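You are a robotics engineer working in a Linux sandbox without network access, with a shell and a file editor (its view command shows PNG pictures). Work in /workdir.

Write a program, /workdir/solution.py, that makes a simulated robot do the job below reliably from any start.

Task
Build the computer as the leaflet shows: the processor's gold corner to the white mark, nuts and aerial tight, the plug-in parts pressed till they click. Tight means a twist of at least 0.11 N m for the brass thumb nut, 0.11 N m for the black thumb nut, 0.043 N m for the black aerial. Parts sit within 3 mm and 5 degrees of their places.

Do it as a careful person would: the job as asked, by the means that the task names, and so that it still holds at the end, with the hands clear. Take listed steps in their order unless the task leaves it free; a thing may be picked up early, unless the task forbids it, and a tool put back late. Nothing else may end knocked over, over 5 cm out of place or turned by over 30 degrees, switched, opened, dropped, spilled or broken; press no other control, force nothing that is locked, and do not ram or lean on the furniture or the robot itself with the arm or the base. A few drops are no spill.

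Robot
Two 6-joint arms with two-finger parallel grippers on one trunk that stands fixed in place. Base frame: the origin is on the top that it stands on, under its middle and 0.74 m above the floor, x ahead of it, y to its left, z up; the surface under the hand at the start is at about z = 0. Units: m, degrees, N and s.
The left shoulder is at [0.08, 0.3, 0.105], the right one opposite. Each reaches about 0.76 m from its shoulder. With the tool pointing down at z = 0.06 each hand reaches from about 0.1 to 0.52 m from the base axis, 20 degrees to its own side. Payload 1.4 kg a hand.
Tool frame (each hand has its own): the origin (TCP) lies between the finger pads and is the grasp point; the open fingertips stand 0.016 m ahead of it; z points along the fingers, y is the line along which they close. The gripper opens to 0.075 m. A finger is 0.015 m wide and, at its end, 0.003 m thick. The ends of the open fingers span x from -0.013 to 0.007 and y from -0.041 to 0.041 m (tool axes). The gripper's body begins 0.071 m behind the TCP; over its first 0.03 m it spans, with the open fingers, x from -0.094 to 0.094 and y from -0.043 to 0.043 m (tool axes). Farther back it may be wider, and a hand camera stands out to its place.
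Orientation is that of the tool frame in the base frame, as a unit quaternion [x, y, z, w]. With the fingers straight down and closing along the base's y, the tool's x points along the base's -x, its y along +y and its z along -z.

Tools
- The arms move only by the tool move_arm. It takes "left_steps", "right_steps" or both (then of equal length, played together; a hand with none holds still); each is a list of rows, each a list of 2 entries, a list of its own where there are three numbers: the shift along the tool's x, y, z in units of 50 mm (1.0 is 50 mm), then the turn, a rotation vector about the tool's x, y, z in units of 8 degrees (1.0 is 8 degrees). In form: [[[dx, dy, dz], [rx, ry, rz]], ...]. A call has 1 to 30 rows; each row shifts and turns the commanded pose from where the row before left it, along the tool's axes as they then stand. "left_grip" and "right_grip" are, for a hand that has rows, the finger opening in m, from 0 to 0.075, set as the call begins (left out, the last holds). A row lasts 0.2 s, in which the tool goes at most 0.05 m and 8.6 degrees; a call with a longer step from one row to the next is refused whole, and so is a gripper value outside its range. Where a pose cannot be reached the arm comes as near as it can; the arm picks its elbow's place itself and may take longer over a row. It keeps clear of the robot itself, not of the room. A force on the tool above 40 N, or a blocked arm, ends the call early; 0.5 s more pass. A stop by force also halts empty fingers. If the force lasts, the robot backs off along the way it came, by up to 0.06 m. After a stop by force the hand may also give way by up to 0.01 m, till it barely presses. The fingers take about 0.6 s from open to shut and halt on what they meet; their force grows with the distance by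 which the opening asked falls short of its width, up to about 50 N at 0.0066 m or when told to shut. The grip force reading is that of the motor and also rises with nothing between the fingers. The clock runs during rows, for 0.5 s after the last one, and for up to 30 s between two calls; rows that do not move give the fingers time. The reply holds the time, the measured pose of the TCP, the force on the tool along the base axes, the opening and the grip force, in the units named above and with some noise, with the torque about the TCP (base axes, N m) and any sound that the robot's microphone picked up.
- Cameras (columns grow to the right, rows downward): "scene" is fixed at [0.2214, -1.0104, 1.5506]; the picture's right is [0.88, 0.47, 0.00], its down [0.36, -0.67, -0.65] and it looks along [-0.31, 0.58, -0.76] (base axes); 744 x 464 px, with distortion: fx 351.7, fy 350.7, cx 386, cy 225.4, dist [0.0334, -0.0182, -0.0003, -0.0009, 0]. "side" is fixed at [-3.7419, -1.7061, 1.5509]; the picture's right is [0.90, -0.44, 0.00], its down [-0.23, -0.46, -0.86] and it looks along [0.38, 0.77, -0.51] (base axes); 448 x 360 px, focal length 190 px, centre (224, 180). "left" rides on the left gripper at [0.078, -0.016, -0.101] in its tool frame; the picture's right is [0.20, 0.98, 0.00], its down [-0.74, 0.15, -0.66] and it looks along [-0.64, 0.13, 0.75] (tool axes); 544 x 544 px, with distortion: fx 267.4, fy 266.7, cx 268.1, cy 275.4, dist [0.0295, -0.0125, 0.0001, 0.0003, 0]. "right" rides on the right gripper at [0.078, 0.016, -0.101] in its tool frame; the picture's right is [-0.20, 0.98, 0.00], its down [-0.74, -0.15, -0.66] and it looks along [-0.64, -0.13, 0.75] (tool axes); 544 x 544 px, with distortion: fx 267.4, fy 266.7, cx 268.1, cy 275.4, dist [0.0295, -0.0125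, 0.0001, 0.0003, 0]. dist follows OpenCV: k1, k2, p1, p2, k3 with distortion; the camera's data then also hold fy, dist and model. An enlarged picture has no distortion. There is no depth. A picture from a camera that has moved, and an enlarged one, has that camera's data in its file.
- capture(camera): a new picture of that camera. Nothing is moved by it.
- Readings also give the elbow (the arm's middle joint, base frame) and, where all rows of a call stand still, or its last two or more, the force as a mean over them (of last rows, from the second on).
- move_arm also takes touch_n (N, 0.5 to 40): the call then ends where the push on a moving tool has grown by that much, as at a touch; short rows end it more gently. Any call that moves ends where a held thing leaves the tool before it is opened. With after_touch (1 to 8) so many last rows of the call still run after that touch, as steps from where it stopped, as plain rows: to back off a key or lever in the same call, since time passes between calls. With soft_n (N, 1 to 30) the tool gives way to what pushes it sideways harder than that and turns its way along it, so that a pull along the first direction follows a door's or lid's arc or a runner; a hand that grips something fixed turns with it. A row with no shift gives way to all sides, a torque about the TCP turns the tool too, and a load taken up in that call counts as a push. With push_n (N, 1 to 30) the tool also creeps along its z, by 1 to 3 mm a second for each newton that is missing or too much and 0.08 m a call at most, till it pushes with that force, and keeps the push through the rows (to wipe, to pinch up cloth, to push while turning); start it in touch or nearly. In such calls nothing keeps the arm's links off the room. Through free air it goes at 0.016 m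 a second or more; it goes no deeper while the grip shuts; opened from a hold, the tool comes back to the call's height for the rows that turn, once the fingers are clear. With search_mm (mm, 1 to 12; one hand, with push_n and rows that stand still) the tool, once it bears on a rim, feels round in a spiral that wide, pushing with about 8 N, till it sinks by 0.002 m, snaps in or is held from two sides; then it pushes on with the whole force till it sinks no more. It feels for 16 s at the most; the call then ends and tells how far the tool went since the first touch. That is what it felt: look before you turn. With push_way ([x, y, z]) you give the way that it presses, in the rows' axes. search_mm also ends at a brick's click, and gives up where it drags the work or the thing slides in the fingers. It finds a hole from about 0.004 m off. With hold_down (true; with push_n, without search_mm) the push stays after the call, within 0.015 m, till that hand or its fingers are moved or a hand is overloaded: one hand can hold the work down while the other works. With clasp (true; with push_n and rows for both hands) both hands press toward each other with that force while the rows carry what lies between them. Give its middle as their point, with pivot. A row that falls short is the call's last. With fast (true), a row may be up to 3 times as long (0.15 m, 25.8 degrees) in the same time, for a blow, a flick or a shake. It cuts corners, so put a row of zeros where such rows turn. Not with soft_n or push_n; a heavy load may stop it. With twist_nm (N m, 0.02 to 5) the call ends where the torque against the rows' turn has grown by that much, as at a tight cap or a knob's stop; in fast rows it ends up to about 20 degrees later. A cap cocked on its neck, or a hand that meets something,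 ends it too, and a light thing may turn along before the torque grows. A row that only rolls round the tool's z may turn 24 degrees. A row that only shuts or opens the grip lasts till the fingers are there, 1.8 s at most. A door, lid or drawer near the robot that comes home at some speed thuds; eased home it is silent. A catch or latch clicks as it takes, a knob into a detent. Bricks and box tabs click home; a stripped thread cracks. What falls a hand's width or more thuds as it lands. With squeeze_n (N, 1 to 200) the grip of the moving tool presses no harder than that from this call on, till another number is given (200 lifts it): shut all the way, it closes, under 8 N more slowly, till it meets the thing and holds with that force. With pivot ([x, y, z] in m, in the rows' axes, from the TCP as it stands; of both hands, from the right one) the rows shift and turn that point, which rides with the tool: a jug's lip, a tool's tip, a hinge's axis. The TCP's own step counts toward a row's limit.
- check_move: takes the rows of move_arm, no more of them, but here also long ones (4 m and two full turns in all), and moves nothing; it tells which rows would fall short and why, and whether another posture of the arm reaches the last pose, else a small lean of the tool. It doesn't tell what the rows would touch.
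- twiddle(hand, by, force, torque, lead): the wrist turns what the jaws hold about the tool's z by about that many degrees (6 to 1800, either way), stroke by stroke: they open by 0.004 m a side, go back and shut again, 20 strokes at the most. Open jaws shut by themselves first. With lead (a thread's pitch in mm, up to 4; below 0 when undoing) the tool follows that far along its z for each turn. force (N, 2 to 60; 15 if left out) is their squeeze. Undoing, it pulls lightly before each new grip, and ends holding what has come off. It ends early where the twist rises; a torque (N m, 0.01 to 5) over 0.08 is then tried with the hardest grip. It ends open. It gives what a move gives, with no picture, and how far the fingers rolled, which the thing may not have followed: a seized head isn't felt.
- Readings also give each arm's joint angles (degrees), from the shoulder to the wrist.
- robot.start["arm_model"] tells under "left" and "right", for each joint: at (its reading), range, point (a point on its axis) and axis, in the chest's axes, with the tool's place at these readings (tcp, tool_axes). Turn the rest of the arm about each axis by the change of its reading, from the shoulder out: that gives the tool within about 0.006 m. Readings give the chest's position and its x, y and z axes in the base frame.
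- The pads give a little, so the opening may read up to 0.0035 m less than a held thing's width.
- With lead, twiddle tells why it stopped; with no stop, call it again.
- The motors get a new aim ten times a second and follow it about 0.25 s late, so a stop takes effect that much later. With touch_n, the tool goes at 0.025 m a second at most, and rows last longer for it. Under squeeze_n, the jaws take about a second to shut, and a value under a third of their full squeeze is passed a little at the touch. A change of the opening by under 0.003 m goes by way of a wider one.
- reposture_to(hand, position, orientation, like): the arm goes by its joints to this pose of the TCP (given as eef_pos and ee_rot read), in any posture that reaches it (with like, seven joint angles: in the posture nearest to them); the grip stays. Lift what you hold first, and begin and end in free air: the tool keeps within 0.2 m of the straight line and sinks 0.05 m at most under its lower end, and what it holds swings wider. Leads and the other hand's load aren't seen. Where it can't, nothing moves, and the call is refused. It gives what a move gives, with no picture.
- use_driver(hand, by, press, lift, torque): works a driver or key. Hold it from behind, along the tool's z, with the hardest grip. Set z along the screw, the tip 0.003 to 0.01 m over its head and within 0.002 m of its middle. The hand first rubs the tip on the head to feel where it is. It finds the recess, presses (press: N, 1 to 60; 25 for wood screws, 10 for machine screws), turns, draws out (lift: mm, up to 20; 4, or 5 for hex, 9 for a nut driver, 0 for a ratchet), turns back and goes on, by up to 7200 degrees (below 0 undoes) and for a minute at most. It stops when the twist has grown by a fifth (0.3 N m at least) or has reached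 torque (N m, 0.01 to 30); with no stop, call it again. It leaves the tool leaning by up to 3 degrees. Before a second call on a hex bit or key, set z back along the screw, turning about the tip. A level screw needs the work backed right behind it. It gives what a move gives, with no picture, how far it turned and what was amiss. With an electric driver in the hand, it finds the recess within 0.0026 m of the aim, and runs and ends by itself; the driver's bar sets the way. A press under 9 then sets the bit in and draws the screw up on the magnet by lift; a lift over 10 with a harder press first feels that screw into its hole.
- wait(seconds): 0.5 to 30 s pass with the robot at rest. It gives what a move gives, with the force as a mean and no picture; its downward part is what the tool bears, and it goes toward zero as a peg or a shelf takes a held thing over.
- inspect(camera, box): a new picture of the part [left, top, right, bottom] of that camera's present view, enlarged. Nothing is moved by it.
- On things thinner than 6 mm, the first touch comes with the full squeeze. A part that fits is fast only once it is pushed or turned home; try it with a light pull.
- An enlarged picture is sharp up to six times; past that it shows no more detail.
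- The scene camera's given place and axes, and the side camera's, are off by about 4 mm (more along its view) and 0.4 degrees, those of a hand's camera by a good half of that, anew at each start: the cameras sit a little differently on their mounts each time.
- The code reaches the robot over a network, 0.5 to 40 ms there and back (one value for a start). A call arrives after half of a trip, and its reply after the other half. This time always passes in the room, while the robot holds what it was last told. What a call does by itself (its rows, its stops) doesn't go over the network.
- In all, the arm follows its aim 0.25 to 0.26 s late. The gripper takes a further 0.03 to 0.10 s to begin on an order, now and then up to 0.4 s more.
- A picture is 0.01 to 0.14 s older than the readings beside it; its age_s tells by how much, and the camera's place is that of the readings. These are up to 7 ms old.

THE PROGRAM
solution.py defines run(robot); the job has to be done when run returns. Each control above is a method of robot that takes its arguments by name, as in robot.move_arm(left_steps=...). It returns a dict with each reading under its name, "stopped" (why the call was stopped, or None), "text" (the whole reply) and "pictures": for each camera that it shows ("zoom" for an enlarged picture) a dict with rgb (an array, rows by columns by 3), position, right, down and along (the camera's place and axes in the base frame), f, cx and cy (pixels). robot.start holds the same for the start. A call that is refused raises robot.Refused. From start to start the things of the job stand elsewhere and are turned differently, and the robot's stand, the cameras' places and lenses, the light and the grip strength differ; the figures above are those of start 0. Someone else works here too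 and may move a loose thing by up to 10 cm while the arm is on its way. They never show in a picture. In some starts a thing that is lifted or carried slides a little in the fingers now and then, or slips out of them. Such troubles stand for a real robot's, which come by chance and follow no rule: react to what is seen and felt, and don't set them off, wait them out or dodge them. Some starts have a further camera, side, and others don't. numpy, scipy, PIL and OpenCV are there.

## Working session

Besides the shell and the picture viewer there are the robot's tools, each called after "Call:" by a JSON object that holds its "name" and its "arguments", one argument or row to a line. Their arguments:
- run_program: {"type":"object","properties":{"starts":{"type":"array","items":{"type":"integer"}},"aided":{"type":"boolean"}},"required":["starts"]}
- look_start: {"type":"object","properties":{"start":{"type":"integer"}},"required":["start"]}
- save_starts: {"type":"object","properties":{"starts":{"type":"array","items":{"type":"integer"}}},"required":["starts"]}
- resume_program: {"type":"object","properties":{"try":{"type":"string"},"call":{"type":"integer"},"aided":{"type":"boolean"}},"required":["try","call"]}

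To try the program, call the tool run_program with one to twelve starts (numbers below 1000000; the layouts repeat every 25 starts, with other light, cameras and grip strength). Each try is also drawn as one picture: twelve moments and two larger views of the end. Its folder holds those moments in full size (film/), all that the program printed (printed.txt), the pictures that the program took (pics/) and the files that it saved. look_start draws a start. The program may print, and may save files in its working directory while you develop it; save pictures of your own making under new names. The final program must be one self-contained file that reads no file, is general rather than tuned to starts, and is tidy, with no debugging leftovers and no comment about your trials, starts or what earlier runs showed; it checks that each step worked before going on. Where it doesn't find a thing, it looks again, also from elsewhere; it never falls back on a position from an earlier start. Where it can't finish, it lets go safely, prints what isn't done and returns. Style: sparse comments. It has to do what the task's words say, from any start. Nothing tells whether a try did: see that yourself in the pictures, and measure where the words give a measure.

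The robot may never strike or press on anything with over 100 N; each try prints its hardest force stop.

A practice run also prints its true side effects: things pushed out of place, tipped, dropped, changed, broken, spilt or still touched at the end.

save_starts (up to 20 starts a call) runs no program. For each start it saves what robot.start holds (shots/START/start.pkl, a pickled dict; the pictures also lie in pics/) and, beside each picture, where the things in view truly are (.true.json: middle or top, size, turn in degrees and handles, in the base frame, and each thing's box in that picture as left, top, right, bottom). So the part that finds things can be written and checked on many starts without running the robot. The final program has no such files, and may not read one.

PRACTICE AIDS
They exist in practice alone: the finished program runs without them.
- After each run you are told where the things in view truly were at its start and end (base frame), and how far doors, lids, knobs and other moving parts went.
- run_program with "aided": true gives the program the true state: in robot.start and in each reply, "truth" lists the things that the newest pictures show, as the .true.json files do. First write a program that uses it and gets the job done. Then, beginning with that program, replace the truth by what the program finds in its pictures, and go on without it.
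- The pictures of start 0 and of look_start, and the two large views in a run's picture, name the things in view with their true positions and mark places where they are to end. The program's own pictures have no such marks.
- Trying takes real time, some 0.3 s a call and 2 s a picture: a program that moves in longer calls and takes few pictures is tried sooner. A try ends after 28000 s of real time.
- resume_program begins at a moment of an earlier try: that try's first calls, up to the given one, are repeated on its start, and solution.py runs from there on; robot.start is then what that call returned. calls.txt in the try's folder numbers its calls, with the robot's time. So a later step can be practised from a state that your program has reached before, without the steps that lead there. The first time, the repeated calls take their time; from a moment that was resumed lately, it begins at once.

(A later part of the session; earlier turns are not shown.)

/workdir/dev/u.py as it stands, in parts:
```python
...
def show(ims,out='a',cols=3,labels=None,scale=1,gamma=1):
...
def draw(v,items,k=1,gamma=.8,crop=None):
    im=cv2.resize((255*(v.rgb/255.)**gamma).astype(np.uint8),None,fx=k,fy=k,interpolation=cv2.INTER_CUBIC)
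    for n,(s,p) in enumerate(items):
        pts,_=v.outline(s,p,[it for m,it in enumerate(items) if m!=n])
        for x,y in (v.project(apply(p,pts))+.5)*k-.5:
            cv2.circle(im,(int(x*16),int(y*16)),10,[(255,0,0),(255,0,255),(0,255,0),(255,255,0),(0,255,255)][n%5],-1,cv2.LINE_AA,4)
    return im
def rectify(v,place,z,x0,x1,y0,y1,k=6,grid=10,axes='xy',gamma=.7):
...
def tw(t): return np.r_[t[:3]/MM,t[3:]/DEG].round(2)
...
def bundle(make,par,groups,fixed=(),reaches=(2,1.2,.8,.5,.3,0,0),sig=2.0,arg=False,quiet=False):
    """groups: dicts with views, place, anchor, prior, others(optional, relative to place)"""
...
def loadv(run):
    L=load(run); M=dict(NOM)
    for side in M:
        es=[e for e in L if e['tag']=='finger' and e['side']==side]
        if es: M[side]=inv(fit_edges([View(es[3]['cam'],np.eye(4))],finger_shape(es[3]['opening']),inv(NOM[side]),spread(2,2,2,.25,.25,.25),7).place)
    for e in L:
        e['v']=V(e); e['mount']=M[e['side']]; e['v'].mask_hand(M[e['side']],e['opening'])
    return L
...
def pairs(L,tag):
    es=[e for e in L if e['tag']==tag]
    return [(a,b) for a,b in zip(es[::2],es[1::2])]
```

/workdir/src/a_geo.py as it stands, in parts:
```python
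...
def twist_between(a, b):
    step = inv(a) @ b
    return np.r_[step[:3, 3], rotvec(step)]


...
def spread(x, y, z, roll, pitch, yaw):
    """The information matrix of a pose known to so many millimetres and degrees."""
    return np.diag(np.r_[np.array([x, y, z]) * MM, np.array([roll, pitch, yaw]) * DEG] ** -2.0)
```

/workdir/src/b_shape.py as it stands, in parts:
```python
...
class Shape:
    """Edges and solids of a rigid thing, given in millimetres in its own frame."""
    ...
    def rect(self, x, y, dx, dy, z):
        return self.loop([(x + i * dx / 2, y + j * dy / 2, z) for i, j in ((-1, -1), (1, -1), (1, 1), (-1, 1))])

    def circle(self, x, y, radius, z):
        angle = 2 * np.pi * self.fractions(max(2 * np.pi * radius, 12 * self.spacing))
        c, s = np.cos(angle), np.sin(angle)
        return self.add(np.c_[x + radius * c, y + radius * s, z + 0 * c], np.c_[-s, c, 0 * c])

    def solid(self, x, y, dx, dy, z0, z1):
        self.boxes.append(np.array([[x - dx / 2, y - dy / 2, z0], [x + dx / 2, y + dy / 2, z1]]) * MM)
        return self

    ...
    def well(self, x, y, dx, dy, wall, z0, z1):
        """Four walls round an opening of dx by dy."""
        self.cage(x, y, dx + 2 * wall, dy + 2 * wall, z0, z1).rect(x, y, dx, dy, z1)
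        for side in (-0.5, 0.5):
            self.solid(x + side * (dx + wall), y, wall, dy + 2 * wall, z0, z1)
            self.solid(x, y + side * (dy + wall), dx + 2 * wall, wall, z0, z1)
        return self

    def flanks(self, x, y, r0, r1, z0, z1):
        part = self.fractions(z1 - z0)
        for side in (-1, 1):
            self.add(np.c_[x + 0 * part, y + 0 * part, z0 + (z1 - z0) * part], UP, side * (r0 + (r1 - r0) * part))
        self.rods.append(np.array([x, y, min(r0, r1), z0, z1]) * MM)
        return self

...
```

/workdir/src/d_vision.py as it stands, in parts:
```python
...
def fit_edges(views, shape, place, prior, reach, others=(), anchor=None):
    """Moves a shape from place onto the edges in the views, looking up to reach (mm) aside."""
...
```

View /workdir/tmp/a.png

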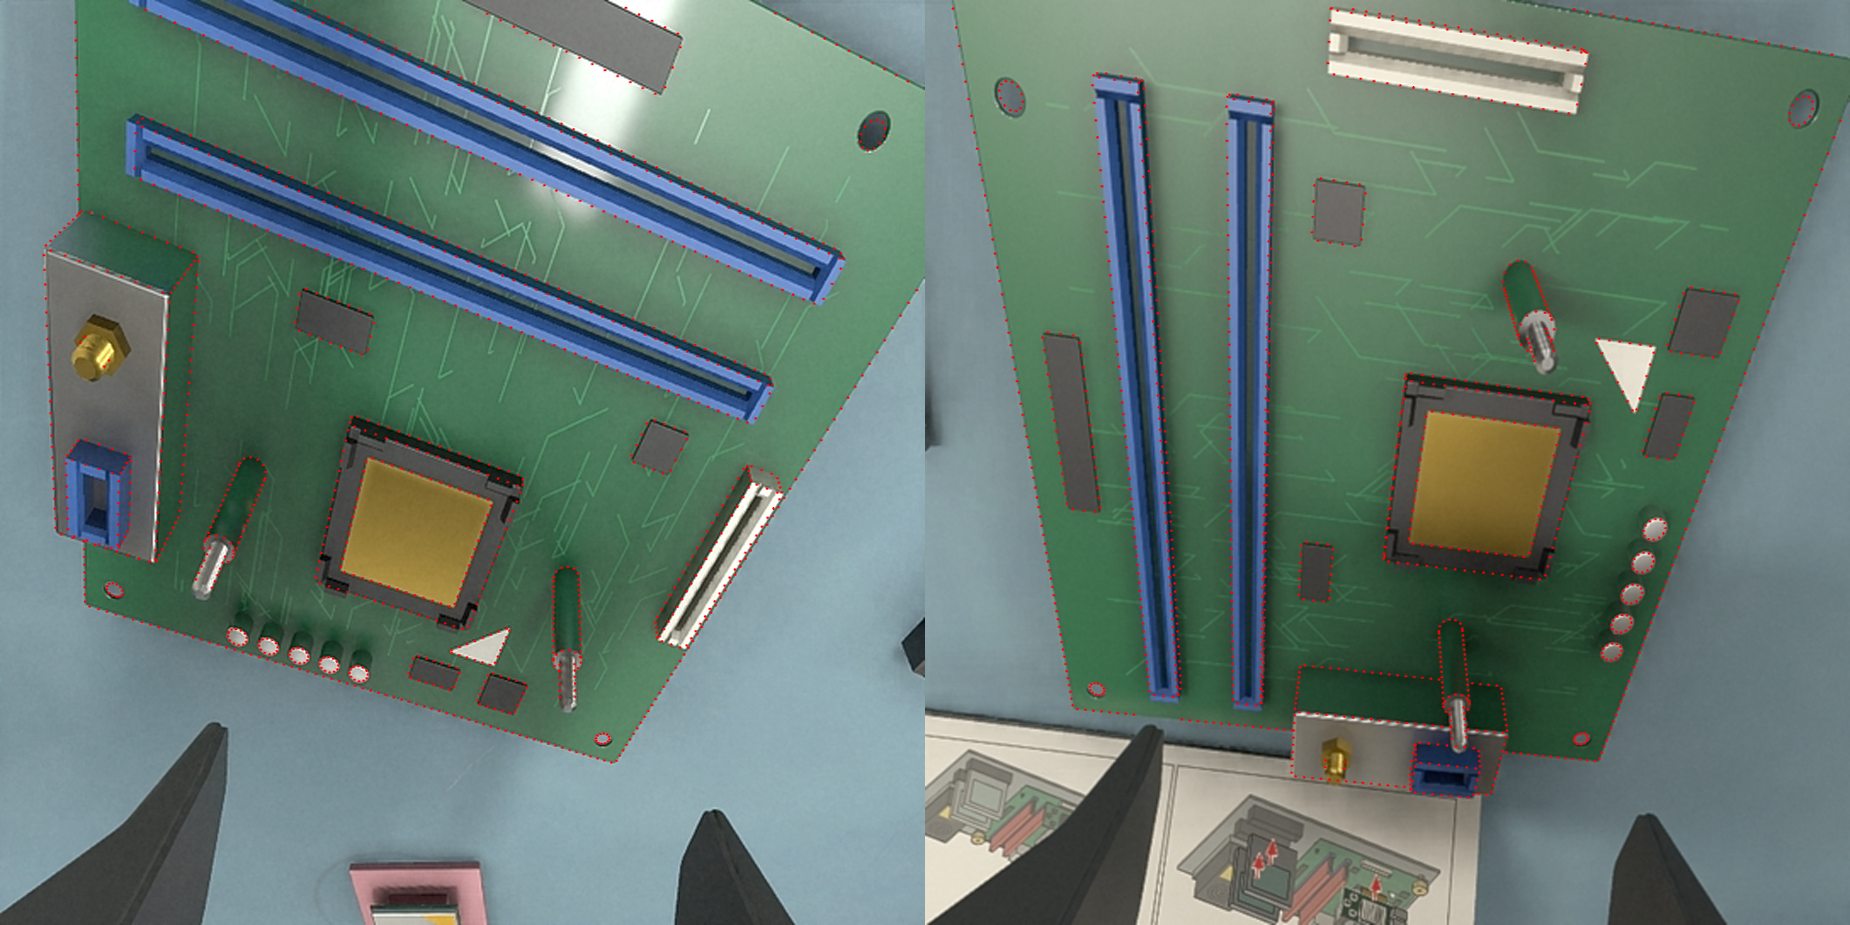

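```bash
cd /workdir/dev; cat > t4.py <<'E'
from u import *
L=loadv('008_start1')
S=Shape(3).box(0,0,200,300,0,5)
P=at(350,0,0)
R=[]
for a,b in pairs(L,'frame')[:12]:
    v=a['v']; f=fit_edges([v],S,P,spread(10,10,10,2,2,2),20); f=fit_edges([v,b['v']],S,f.place,spread(10,10,10,4,4,4),4); print(round(f.share,2),tw(twist_between(P,f.place)))
    R.append((b['v'],f.place,v))
show([rectify(R[4][2],R[4][1],5,-110,110,-160,160,k=3,grid=20),rectify(*R[9][:2],5,-110,110,-160,10,k=5)])
k=[L[i]['v'].rgb for i in (57,59,67,69,77,79,81,147)]
show(k,'b',cols=4,gamma=.6,scale=.9)
E
python3 t4.py
```

```text
0.84 [-4.42  3.17 -2.24 -3.07 -5.46  0.59]
0.69 [-1.69 -4.21 -9.13 -4.99 -0.58  0.05]
0.83 [-2.64  8.07  6.03 -3.44  2.07  0.15]
0.74 [-3.6  10.08 12.53 -3.4   0.39 -0.21]
0.85 [-3.57 -5.59  4.19 -3.16 -2.48  0.38]
0.8 [-3.73 -4.37  4.66 -3.85  1.03  0.07]
0.85 [-6.47  6.59 -6.67 -3.7  -5.46  0.75]
0.79 [-3.83  4.96  1.89 -4.47  0.23  0.21]
0.78 [  4.83 -15.62 -15.48  -0.34  -4.15   3.93]
0.64 [ -5.32 -14.1    6.11  -1.42   0.66   0.42]
0.73 [-6.69 -9.01  0.97  0.69 -1.56  2.19]
0.7 [ 4.86 -3.97  4.65 -1.8  13.31 -1.56]
```

View /workdir/tmp/a.png

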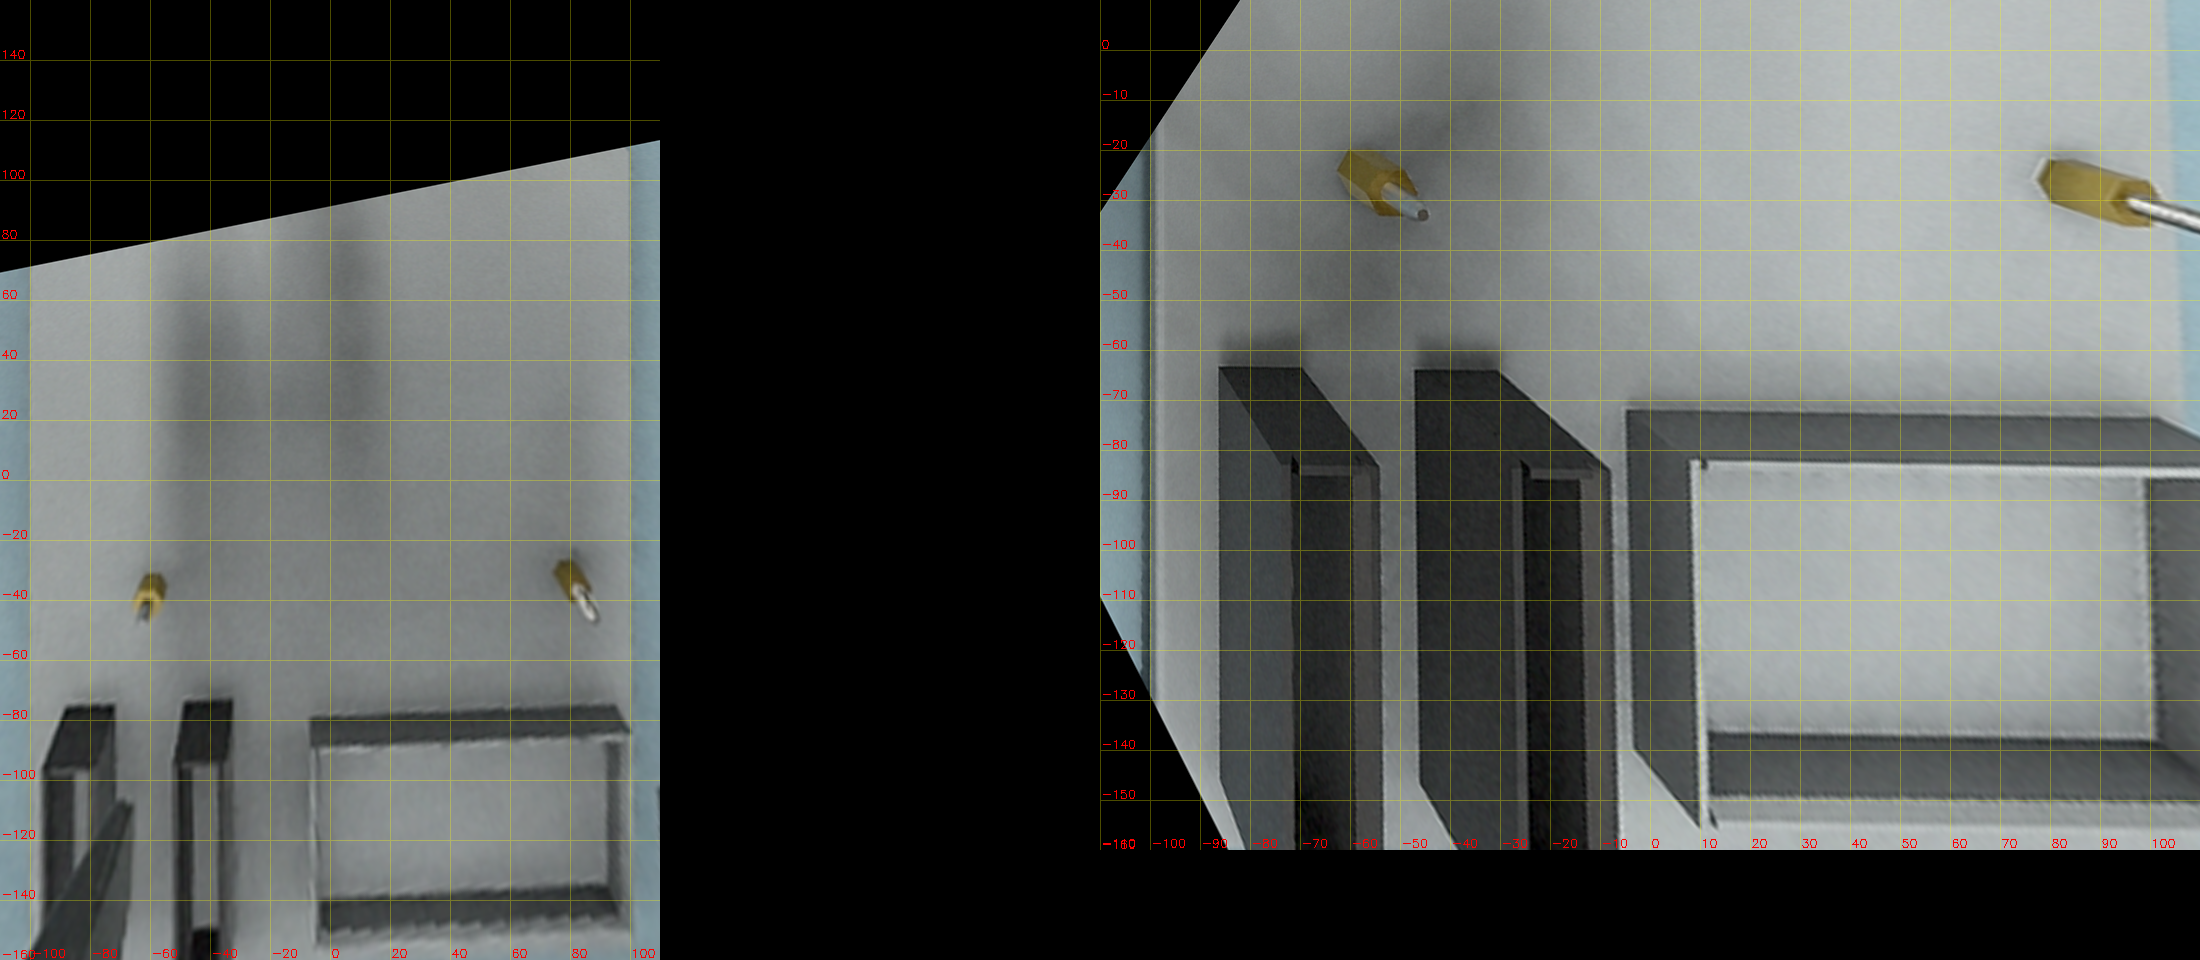

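View /workdir/tmp/b.png

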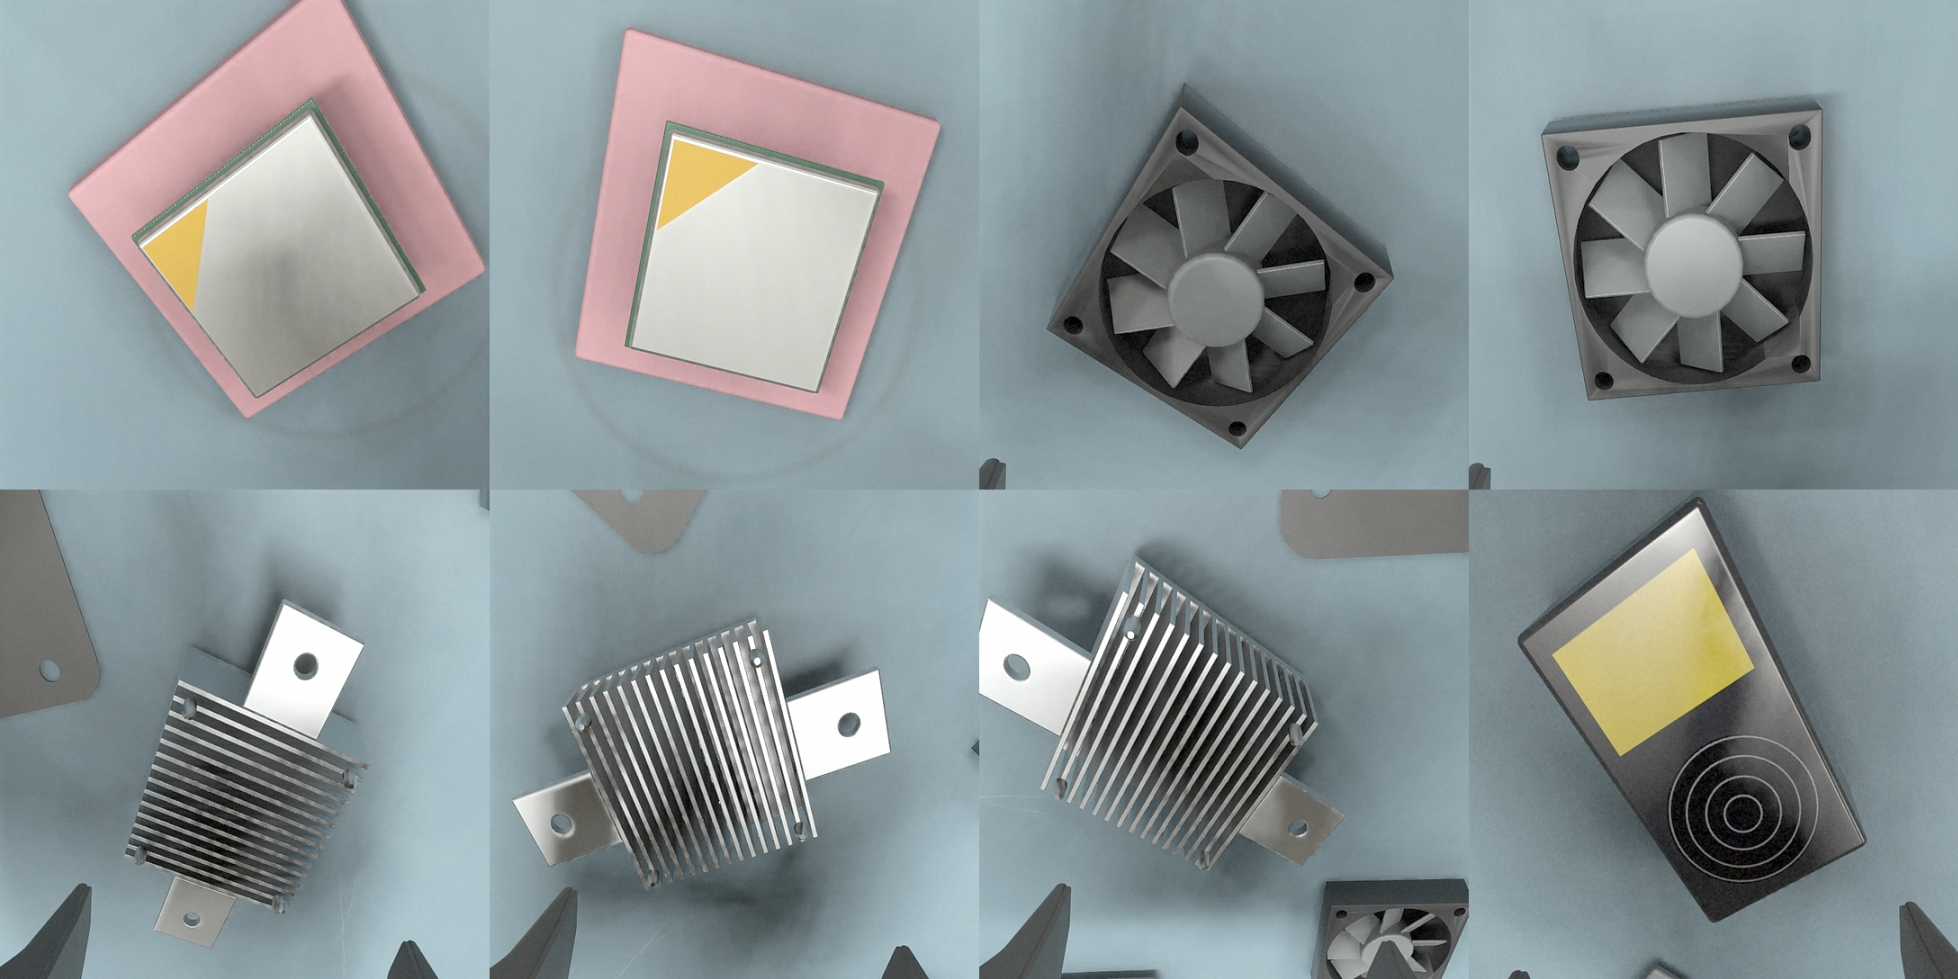

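```bash
cd /workdir/dev; cat > g_frame.py <<'E'
from u import *
def make(p):
    g=type('P',(),p); s=Shape(3)
    s.rect(0,0,g.W,g.Lg,g.t).rect(0,0,200,300,0).solid(0,0,199,299,0,g.t-.3)
    s.spacing=1.5
    for x,y in ((-77,77),(77,77),(77,-77),(-60,-77)):
        s.flanks(x+g.bx,y+g.by,g.r1,g.r1,g.t,g.h1).circle(x+g.bx,y+g.by,g.r1,g.h1).circle(x+g.bx,y+g.by,g.r1,g.t).flanks(x+g.bx,y+g.by,g.r2,g.r2,g.h1,28)
    s.spacing=2.5
    for x in (g.d1,g.d2): s.well(x,g.dy,g.dw,g.dl,g.dwall,g.t,g.dh)
    s.well(g.px,g.py,g.pw,g.pl,g.pwall,g.t,g.ph)
    return s
par=dict(W=200,Lg=300,t=5,bx=0,by=50,r1=4.3,h1=15,r2=1.8,d1=-79,d2=-41,dy=-106,dw=12,dl=74,dwall=2,dh=26,px=44,py=-106,pw=98,pl=58,pwall=2,ph=16)
if __name__=='__main__':
    groups=[]
    for r in (1,4,20):
        L=loadv(f'008_start{r}'); P=at(350,0,0)
        for a,b in pairs(L,'frame'):
            fs=[]
            for dx,dy in ((0,0),(8,8),(8,-8),(-8,8),(-8,-8)):
                f=fit_edges([a['v']],make(par),P@at(dx,dy),spread(10,10,2,.5,.5,.5),15);f=fit_edges([a['v']],make(par),f.place,spread(10,10,10,2,2,2),8);f=fit_edges([a['v']],make(par),f.place,spread(10,10,10,2,2,2),4); fs.append(f)
            f=max(fs,key=lambda f:f.share)
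            groups.append(dict(views=[a['v'],b['v']],place=f.place,anchor=P,prior=spread(10,10,10,4,4,4)))
    bundle(make,par,groups,reaches=(4,4,3,3,2,2,1),sig=5)
    bundle(make,par,groups,reaches=(2,1,.6,.3,0,0))
    show([draw(groups[i]['views'][1],[(make(par),groups[i]['place'])],k=1.5) for i in (9,44)])
E
time python3 g_frame.py
```

```text
W=199.61, Lg=279.75, t=0.56, bx=-0.06, by=45.29, r1=4.30, h1=10.10, r2=1.85, d1=-80.29, d2=-42.10, dy=-107.99, dw=13.26, dl=73.87, dwall=1.44, dh=24.49, px=41.02, py=-107.41, pw=99.10, pl=59.67, pwall=0.12, ph=11.42
share [0.84 0.83 0.88 0.89 0.87 0.89 0.86 0.84 0.84 0.85 0.82 0.87 0.9  0.84 0.87 0.84 0.87 0.87 0.83 0.84 0.85 0.76 0.76 0.85 0.84 0.85 0.86 0.88 0.84 0.87] rms 0.58
W=199.67, Lg=278.67, t=0.46, bx=-0.06, by=44.77, r1=4.30, h1=10.05, r2=1.85, d1=-80.29, d2=-42.10, dy=-108.46, dw=13.26, dl=73.83, dwall=1.44, dh=24.47, px=40.96, py=-107.86, pw=99.02, pl=59.56, pwall=0.11, ph=11.45
share [0.84 0.83 0.88 0.88 0.87 0.89 0.87 0.83 0.84 0.86 0.81 0.87 0.9  0.84 0.86 0.84 0.87 0.86 0.83 0.84 0.86 0.74 0.75 0.86 0.84 0.85 0.86 0.88 0.84 0.87] rms 0.57
real	1m12.957s
user	1m17.947s
sys	0m2.775s
```

View /workdir/tmp/a.png

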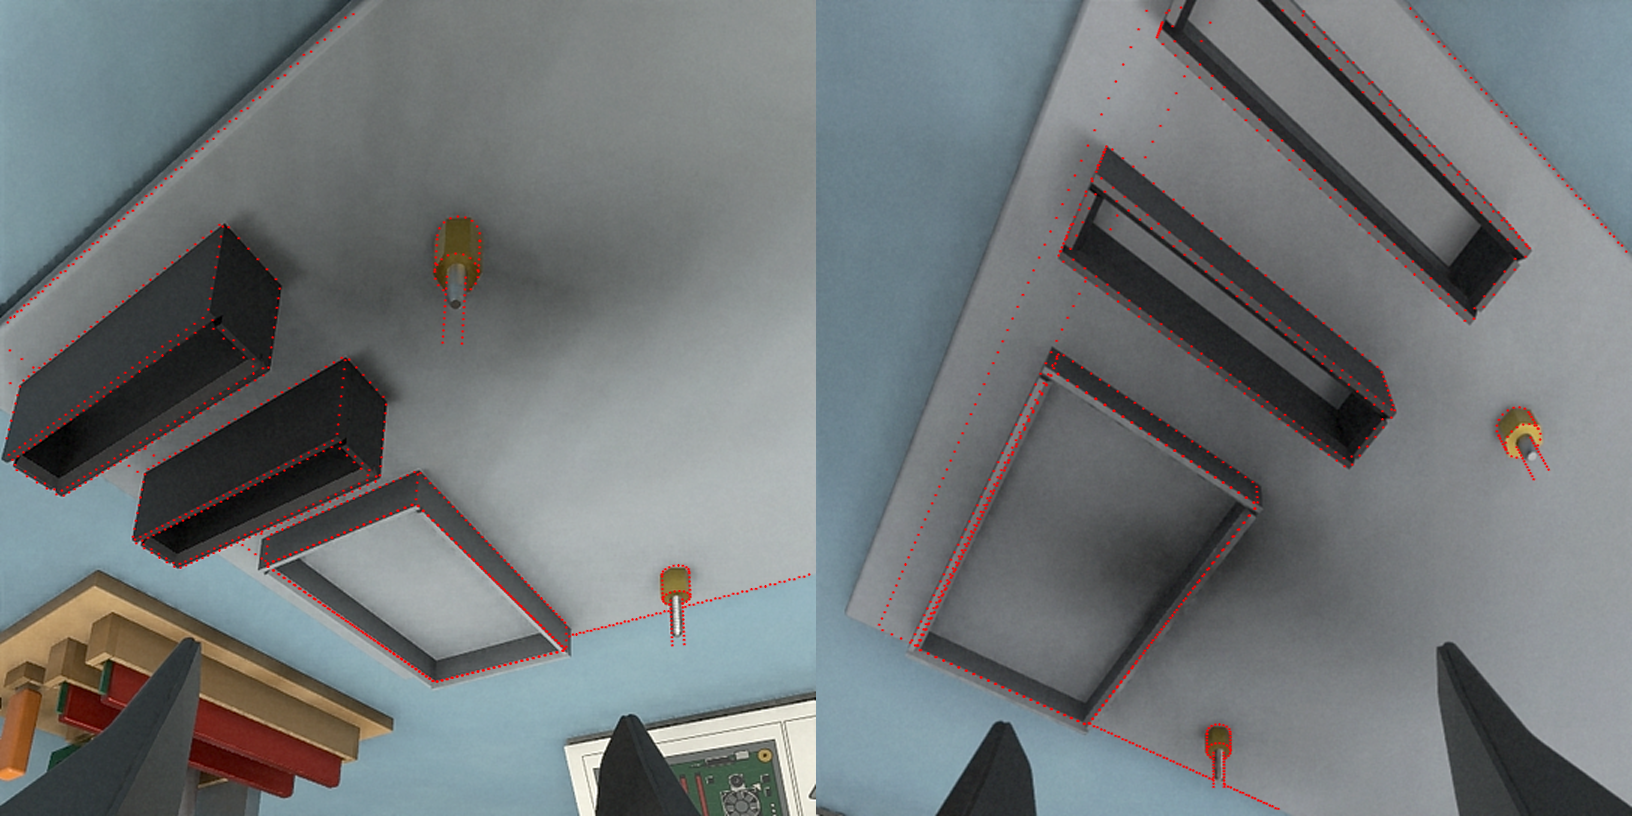

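```bash
cd /workdir && ls && ls src dev runs && wc -l src/* dev/*.py && cat src/a_geo.py src/b_shape.py src/c_things.py
```

```text
dev
pics
runs
shots
solution.py
src
start0
tmp
dev:
base0.py
base1.py
g_board.py
g_finger.py
g_frame.py
kin0.py
mont.py
t1.py
t2.py
t3.py
t4.py
u.py

runs:
003_start4
004_start0
005_start0
006_start0
007_start0
007_start1
007_start2
008_start1
008_start20
008_start4
009_start1

src:
a_geo.py
b_shape.py
c_things.py
d_vision.py
   67 src/a_geo.py
   98 src/b_shape.py
   22 src/c_things.py
  127 src/d_vision.py
   30 dev/base0.py
  109 dev/base1.py
   29 dev/g_board.py
   30 dev/g_finger.py
   25 dev/g_frame.py
   30 dev/kin0.py
   18 dev/mont.py
    9 dev/t1.py
   18 dev/t2.py
   12 dev/t3.py
   11 dev/t4.py
  112 dev/u.py
  747 total
"""Builds the spare PC of the leaflet with two arms, guided by the hand cameras."""
import cv2
import numpy as np
from scipy.spatial.transform import Rotation

MM = 0.001
DEG = np.pi / 180
UP = np.array([0.0, 0.0, 1.0])
DOWN = np.diag([-1.0, 1.0, -1.0])


# ---------------------------------------------------------------- poses

def rot(vector):
    return cv2.Rodrigues(np.asarray(vector, float))[0]


def rotvec(matrix):
    return Rotation.from_matrix(matrix[:3, :3]).as_rotvec()


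def pose(position=(0, 0, 0), rotation=None):
    result = np.eye(4)
    result[:3, 3] = position
    if rotation is not None:
        result[:3, :3] = rotation
    return result


def at(x=0.0, y=0.0, z=0.0, yaw=0.0):
    """A pose from millimetres and degrees."""
    return pose(np.array([x, y, z]) * MM, rot(UP * yaw * DEG))


def inv(t):
    return pose(-t[:3, :3].T @ t[:3, 3], t[:3, :3].T)


def apply(t, points):
    return np.asarray(points) @ t[:3, :3].T + t[:3, 3]


def nudged(t, twist):
    """The pose t, shifted and turned in its own axes."""
    return t @ pose(twist[:3], rot(twist[3:]))


def twist_between(a, b):
    step = inv(a) @ b
    return np.r_[step[:3, 3], rotvec(step)]


def yaw_of(t):
    return np.arctan2(-t[0, 1], t[1, 1]) / DEG


def wrap(angle, period=360.0):
    return (angle + period / 2) % period - period / 2


def unit(v):
    return v / np.maximum(np.linalg.norm(v, axis=-1, keepdims=True), 1e-12)


def spread(x, y, z, roll, pitch, yaw):
    """The information matrix of a pose known to so many millimetres and degrees."""
    return np.diag(np.r_[np.array([x, y, z]) * MM, np.array([roll, pitch, yaw]) * DEG] ** -2.0)


# ---------------------------------------------------------------- shapes

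class Shape:
    """Edges and solids of a rigid thing, given in millimetres in its own frame."""

    def __init__(self, spacing=2.0):
        self.spacing = spacing
        self.points = np.zeros((0, 3))
        self.tangents = np.zeros((0, 3))
        self.radii = np.zeros(0)
        self.boxes = []
        self.rods = []

    def add(self, points, tangents, radii=0.0):
        self.points = np.vstack([self.points, points * MM])
        self.tangents = np.vstack([self.tangents, np.broadcast_to(unit(tangents), points.shape)])
        self.radii = np.r_[self.radii, np.broadcast_to(radii, len(points)) * MM]
        return self

    def fractions(self, length):
        count = max(2, int(length / self.spacing + 0.37))
        return (np.arange(count) + 0.5) / count

    def line(self, a, b):
        a, b = np.array(a, float), np.array(b, float)
        return self.add(a + np.outer(self.fractions(np.linalg.norm(b - a)), b - a), b - a)

    def loop(self, corners):
        for a, b in zip(corners, corners[1:] + corners[:1]):
            self.line(a, b)
        return self

    def rect(self, x, y, dx, dy, z):
        return self.loop([(x + i * dx / 2, y + j * dy / 2, z) for i, j in ((-1, -1), (1, -1), (1, 1), (-1, 1))])

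    def circle(self, x, y, radius, z):
        angle = 2 * np.pi * self.fractions(max(2 * np.pi * radius, 12 * self.spacing))
        c, s = np.cos(angle), np.sin(angle)
        return self.add(np.c_[x + radius * c, y + radius * s, z + 0 * c], np.c_[-s, c, 0 * c])

    def solid(self, x, y, dx, dy, z0, z1):
        self.boxes.append(np.array([[x - dx / 2, y - dy / 2, z0], [x + dx / 2, y + dy / 2, z1]]) * MM)
        return self

    def cage(self, x, y, dx, dy, z0, z1):
        self.rect(x, y, dx, dy, z0).rect(x, y, dx, dy, z1)
        if z1 - z0 > 3:
            for cx in (x - dx / 2, x + dx / 2):
                for cy in (y - dy / 2, y + dy / 2):
                    self.line((cx, cy, z0), (cx, cy, z1))
        return self

    def box(self, *extent):
        return self.cage(*extent).solid(*extent)

    def well(self, x, y, dx, dy, wall, z0, z1):
        """Four walls round an opening of dx by dy."""
        self.cage(x, y, dx + 2 * wall, dy + 2 * wall, z0, z1).rect(x, y, dx, dy, z1)
        for side in (-0.5, 0.5):
            self.solid(x + side * (dx + wall), y, wall, dy + 2 * wall, z0, z1)
            self.solid(x, y + side * (dy + wall), dx + 2 * wall, wall, z0, z1)
        return self

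    def flanks(self, x, y, r0, r1, z0, z1):
        part = self.fractions(z1 - z0)
        for side in (-1, 1):
            self.add(np.c_[x + 0 * part, y + 0 * part, z0 + (z1 - z0) * part], UP, side * (r0 + (r1 - r0) * part))
        self.rods.append(np.array([x, y, min(r0, r1), z0, z1]) * MM)
        return self

    def rod(self, x, y, radius, z0, z1):
        return self.flanks(x, y, radius, radius, z0, z1).circle(x, y, radius, z0).circle(x, y, radius, z1)

    def edges(self, eye):
        """Edge points as seen from eye, where the flanks of round things are outlines."""
        flat = (eye - self.points) * [1, 1, 0]
        toward = unit(flat)
        sine = np.clip(self.radii / np.maximum(np.linalg.norm(flat, axis=1), 1e-9), -1, 1)[:, None]
        return self.points + self.radii[:, None] * (toward * sine + np.cross(UP, toward) * np.sqrt(1 - sine ** 2))

    def hides(self, eye, points, margin):
        """Which points lie behind the solids, these being grown by margin."""
        ray = points - eye
        ray[np.abs(ray) < 1e-9] = 1e-9
        hidden = np.zeros(len(points), bool)
        for low, high in self.boxes:
            a, b = (low - margin - eye) / ray, (high + margin - eye) / ray
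            hidden |= np.minimum(a, b).max(1).clip(0) < np.minimum(np.maximum(a, b).min(1), 1)
        length = (ray[:, :2] ** 2).sum(1)
        for x, y, radius, z0, z1 in self.rods:
            start = eye[:2] - (x, y)
            middle = -(ray[:, :2] @ start) / length
            half = np.sqrt(np.maximum(middle ** 2 - (start @ start - (radius + margin) ** 2) / length, 0))
            a, b = (z0 - margin - eye[2]) / ray[:, 2], (z1 + margin - eye[2]) / ray[:, 2]
            hidden |= np.maximum(middle - half, np.minimum(a, b)).clip(0) < np.minimum(middle + half, np.maximum(a, b)).clip(None, 1)
        return hidden


# ---------------------------------------------------------------- the things

def finger_shape(opening):
    """The outline of the fingers as their own camera sees it, in the tool frame."""
    shape = Shape(1.5)
    for side in (-1, 1):
        for chain in (((6.8, 2.67, 15.25), (7.33, 7.32, -13), (8.4, 19.44, -45)),
                      ((6.8, 0.25, 15.25), (-5.96, 0.25, 14.9), (-26.74, 0.25, -13), (-43.1, 1.73, -30))):
            corners = [(x, side * (opening / MM / 2 + y), z) for x, y, z in chain]
            for a, b in zip(corners, corners[1:]):
                shape.line(a, b)
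    return shape


def finger_blocks(opening):
    """Convex pieces of both fingers, each as its eight corners in the tool frame."""
    sections = ((15.5, -6, 7, 2.8), (-13, -27, 7.5, 7.5), (-45, -58, 9, 20), (-70, -82, 10, 30))
    rings = [[np.array([(x, side * (opening / MM / 2 + y), z) for x in (back, front) for y in (0, thick)]) * MM
              for z, back, front, thick in sections] for side in (-1, 1)]
    return [np.vstack(pair) for ring in rings for pair in zip(ring, ring[1:])]
```

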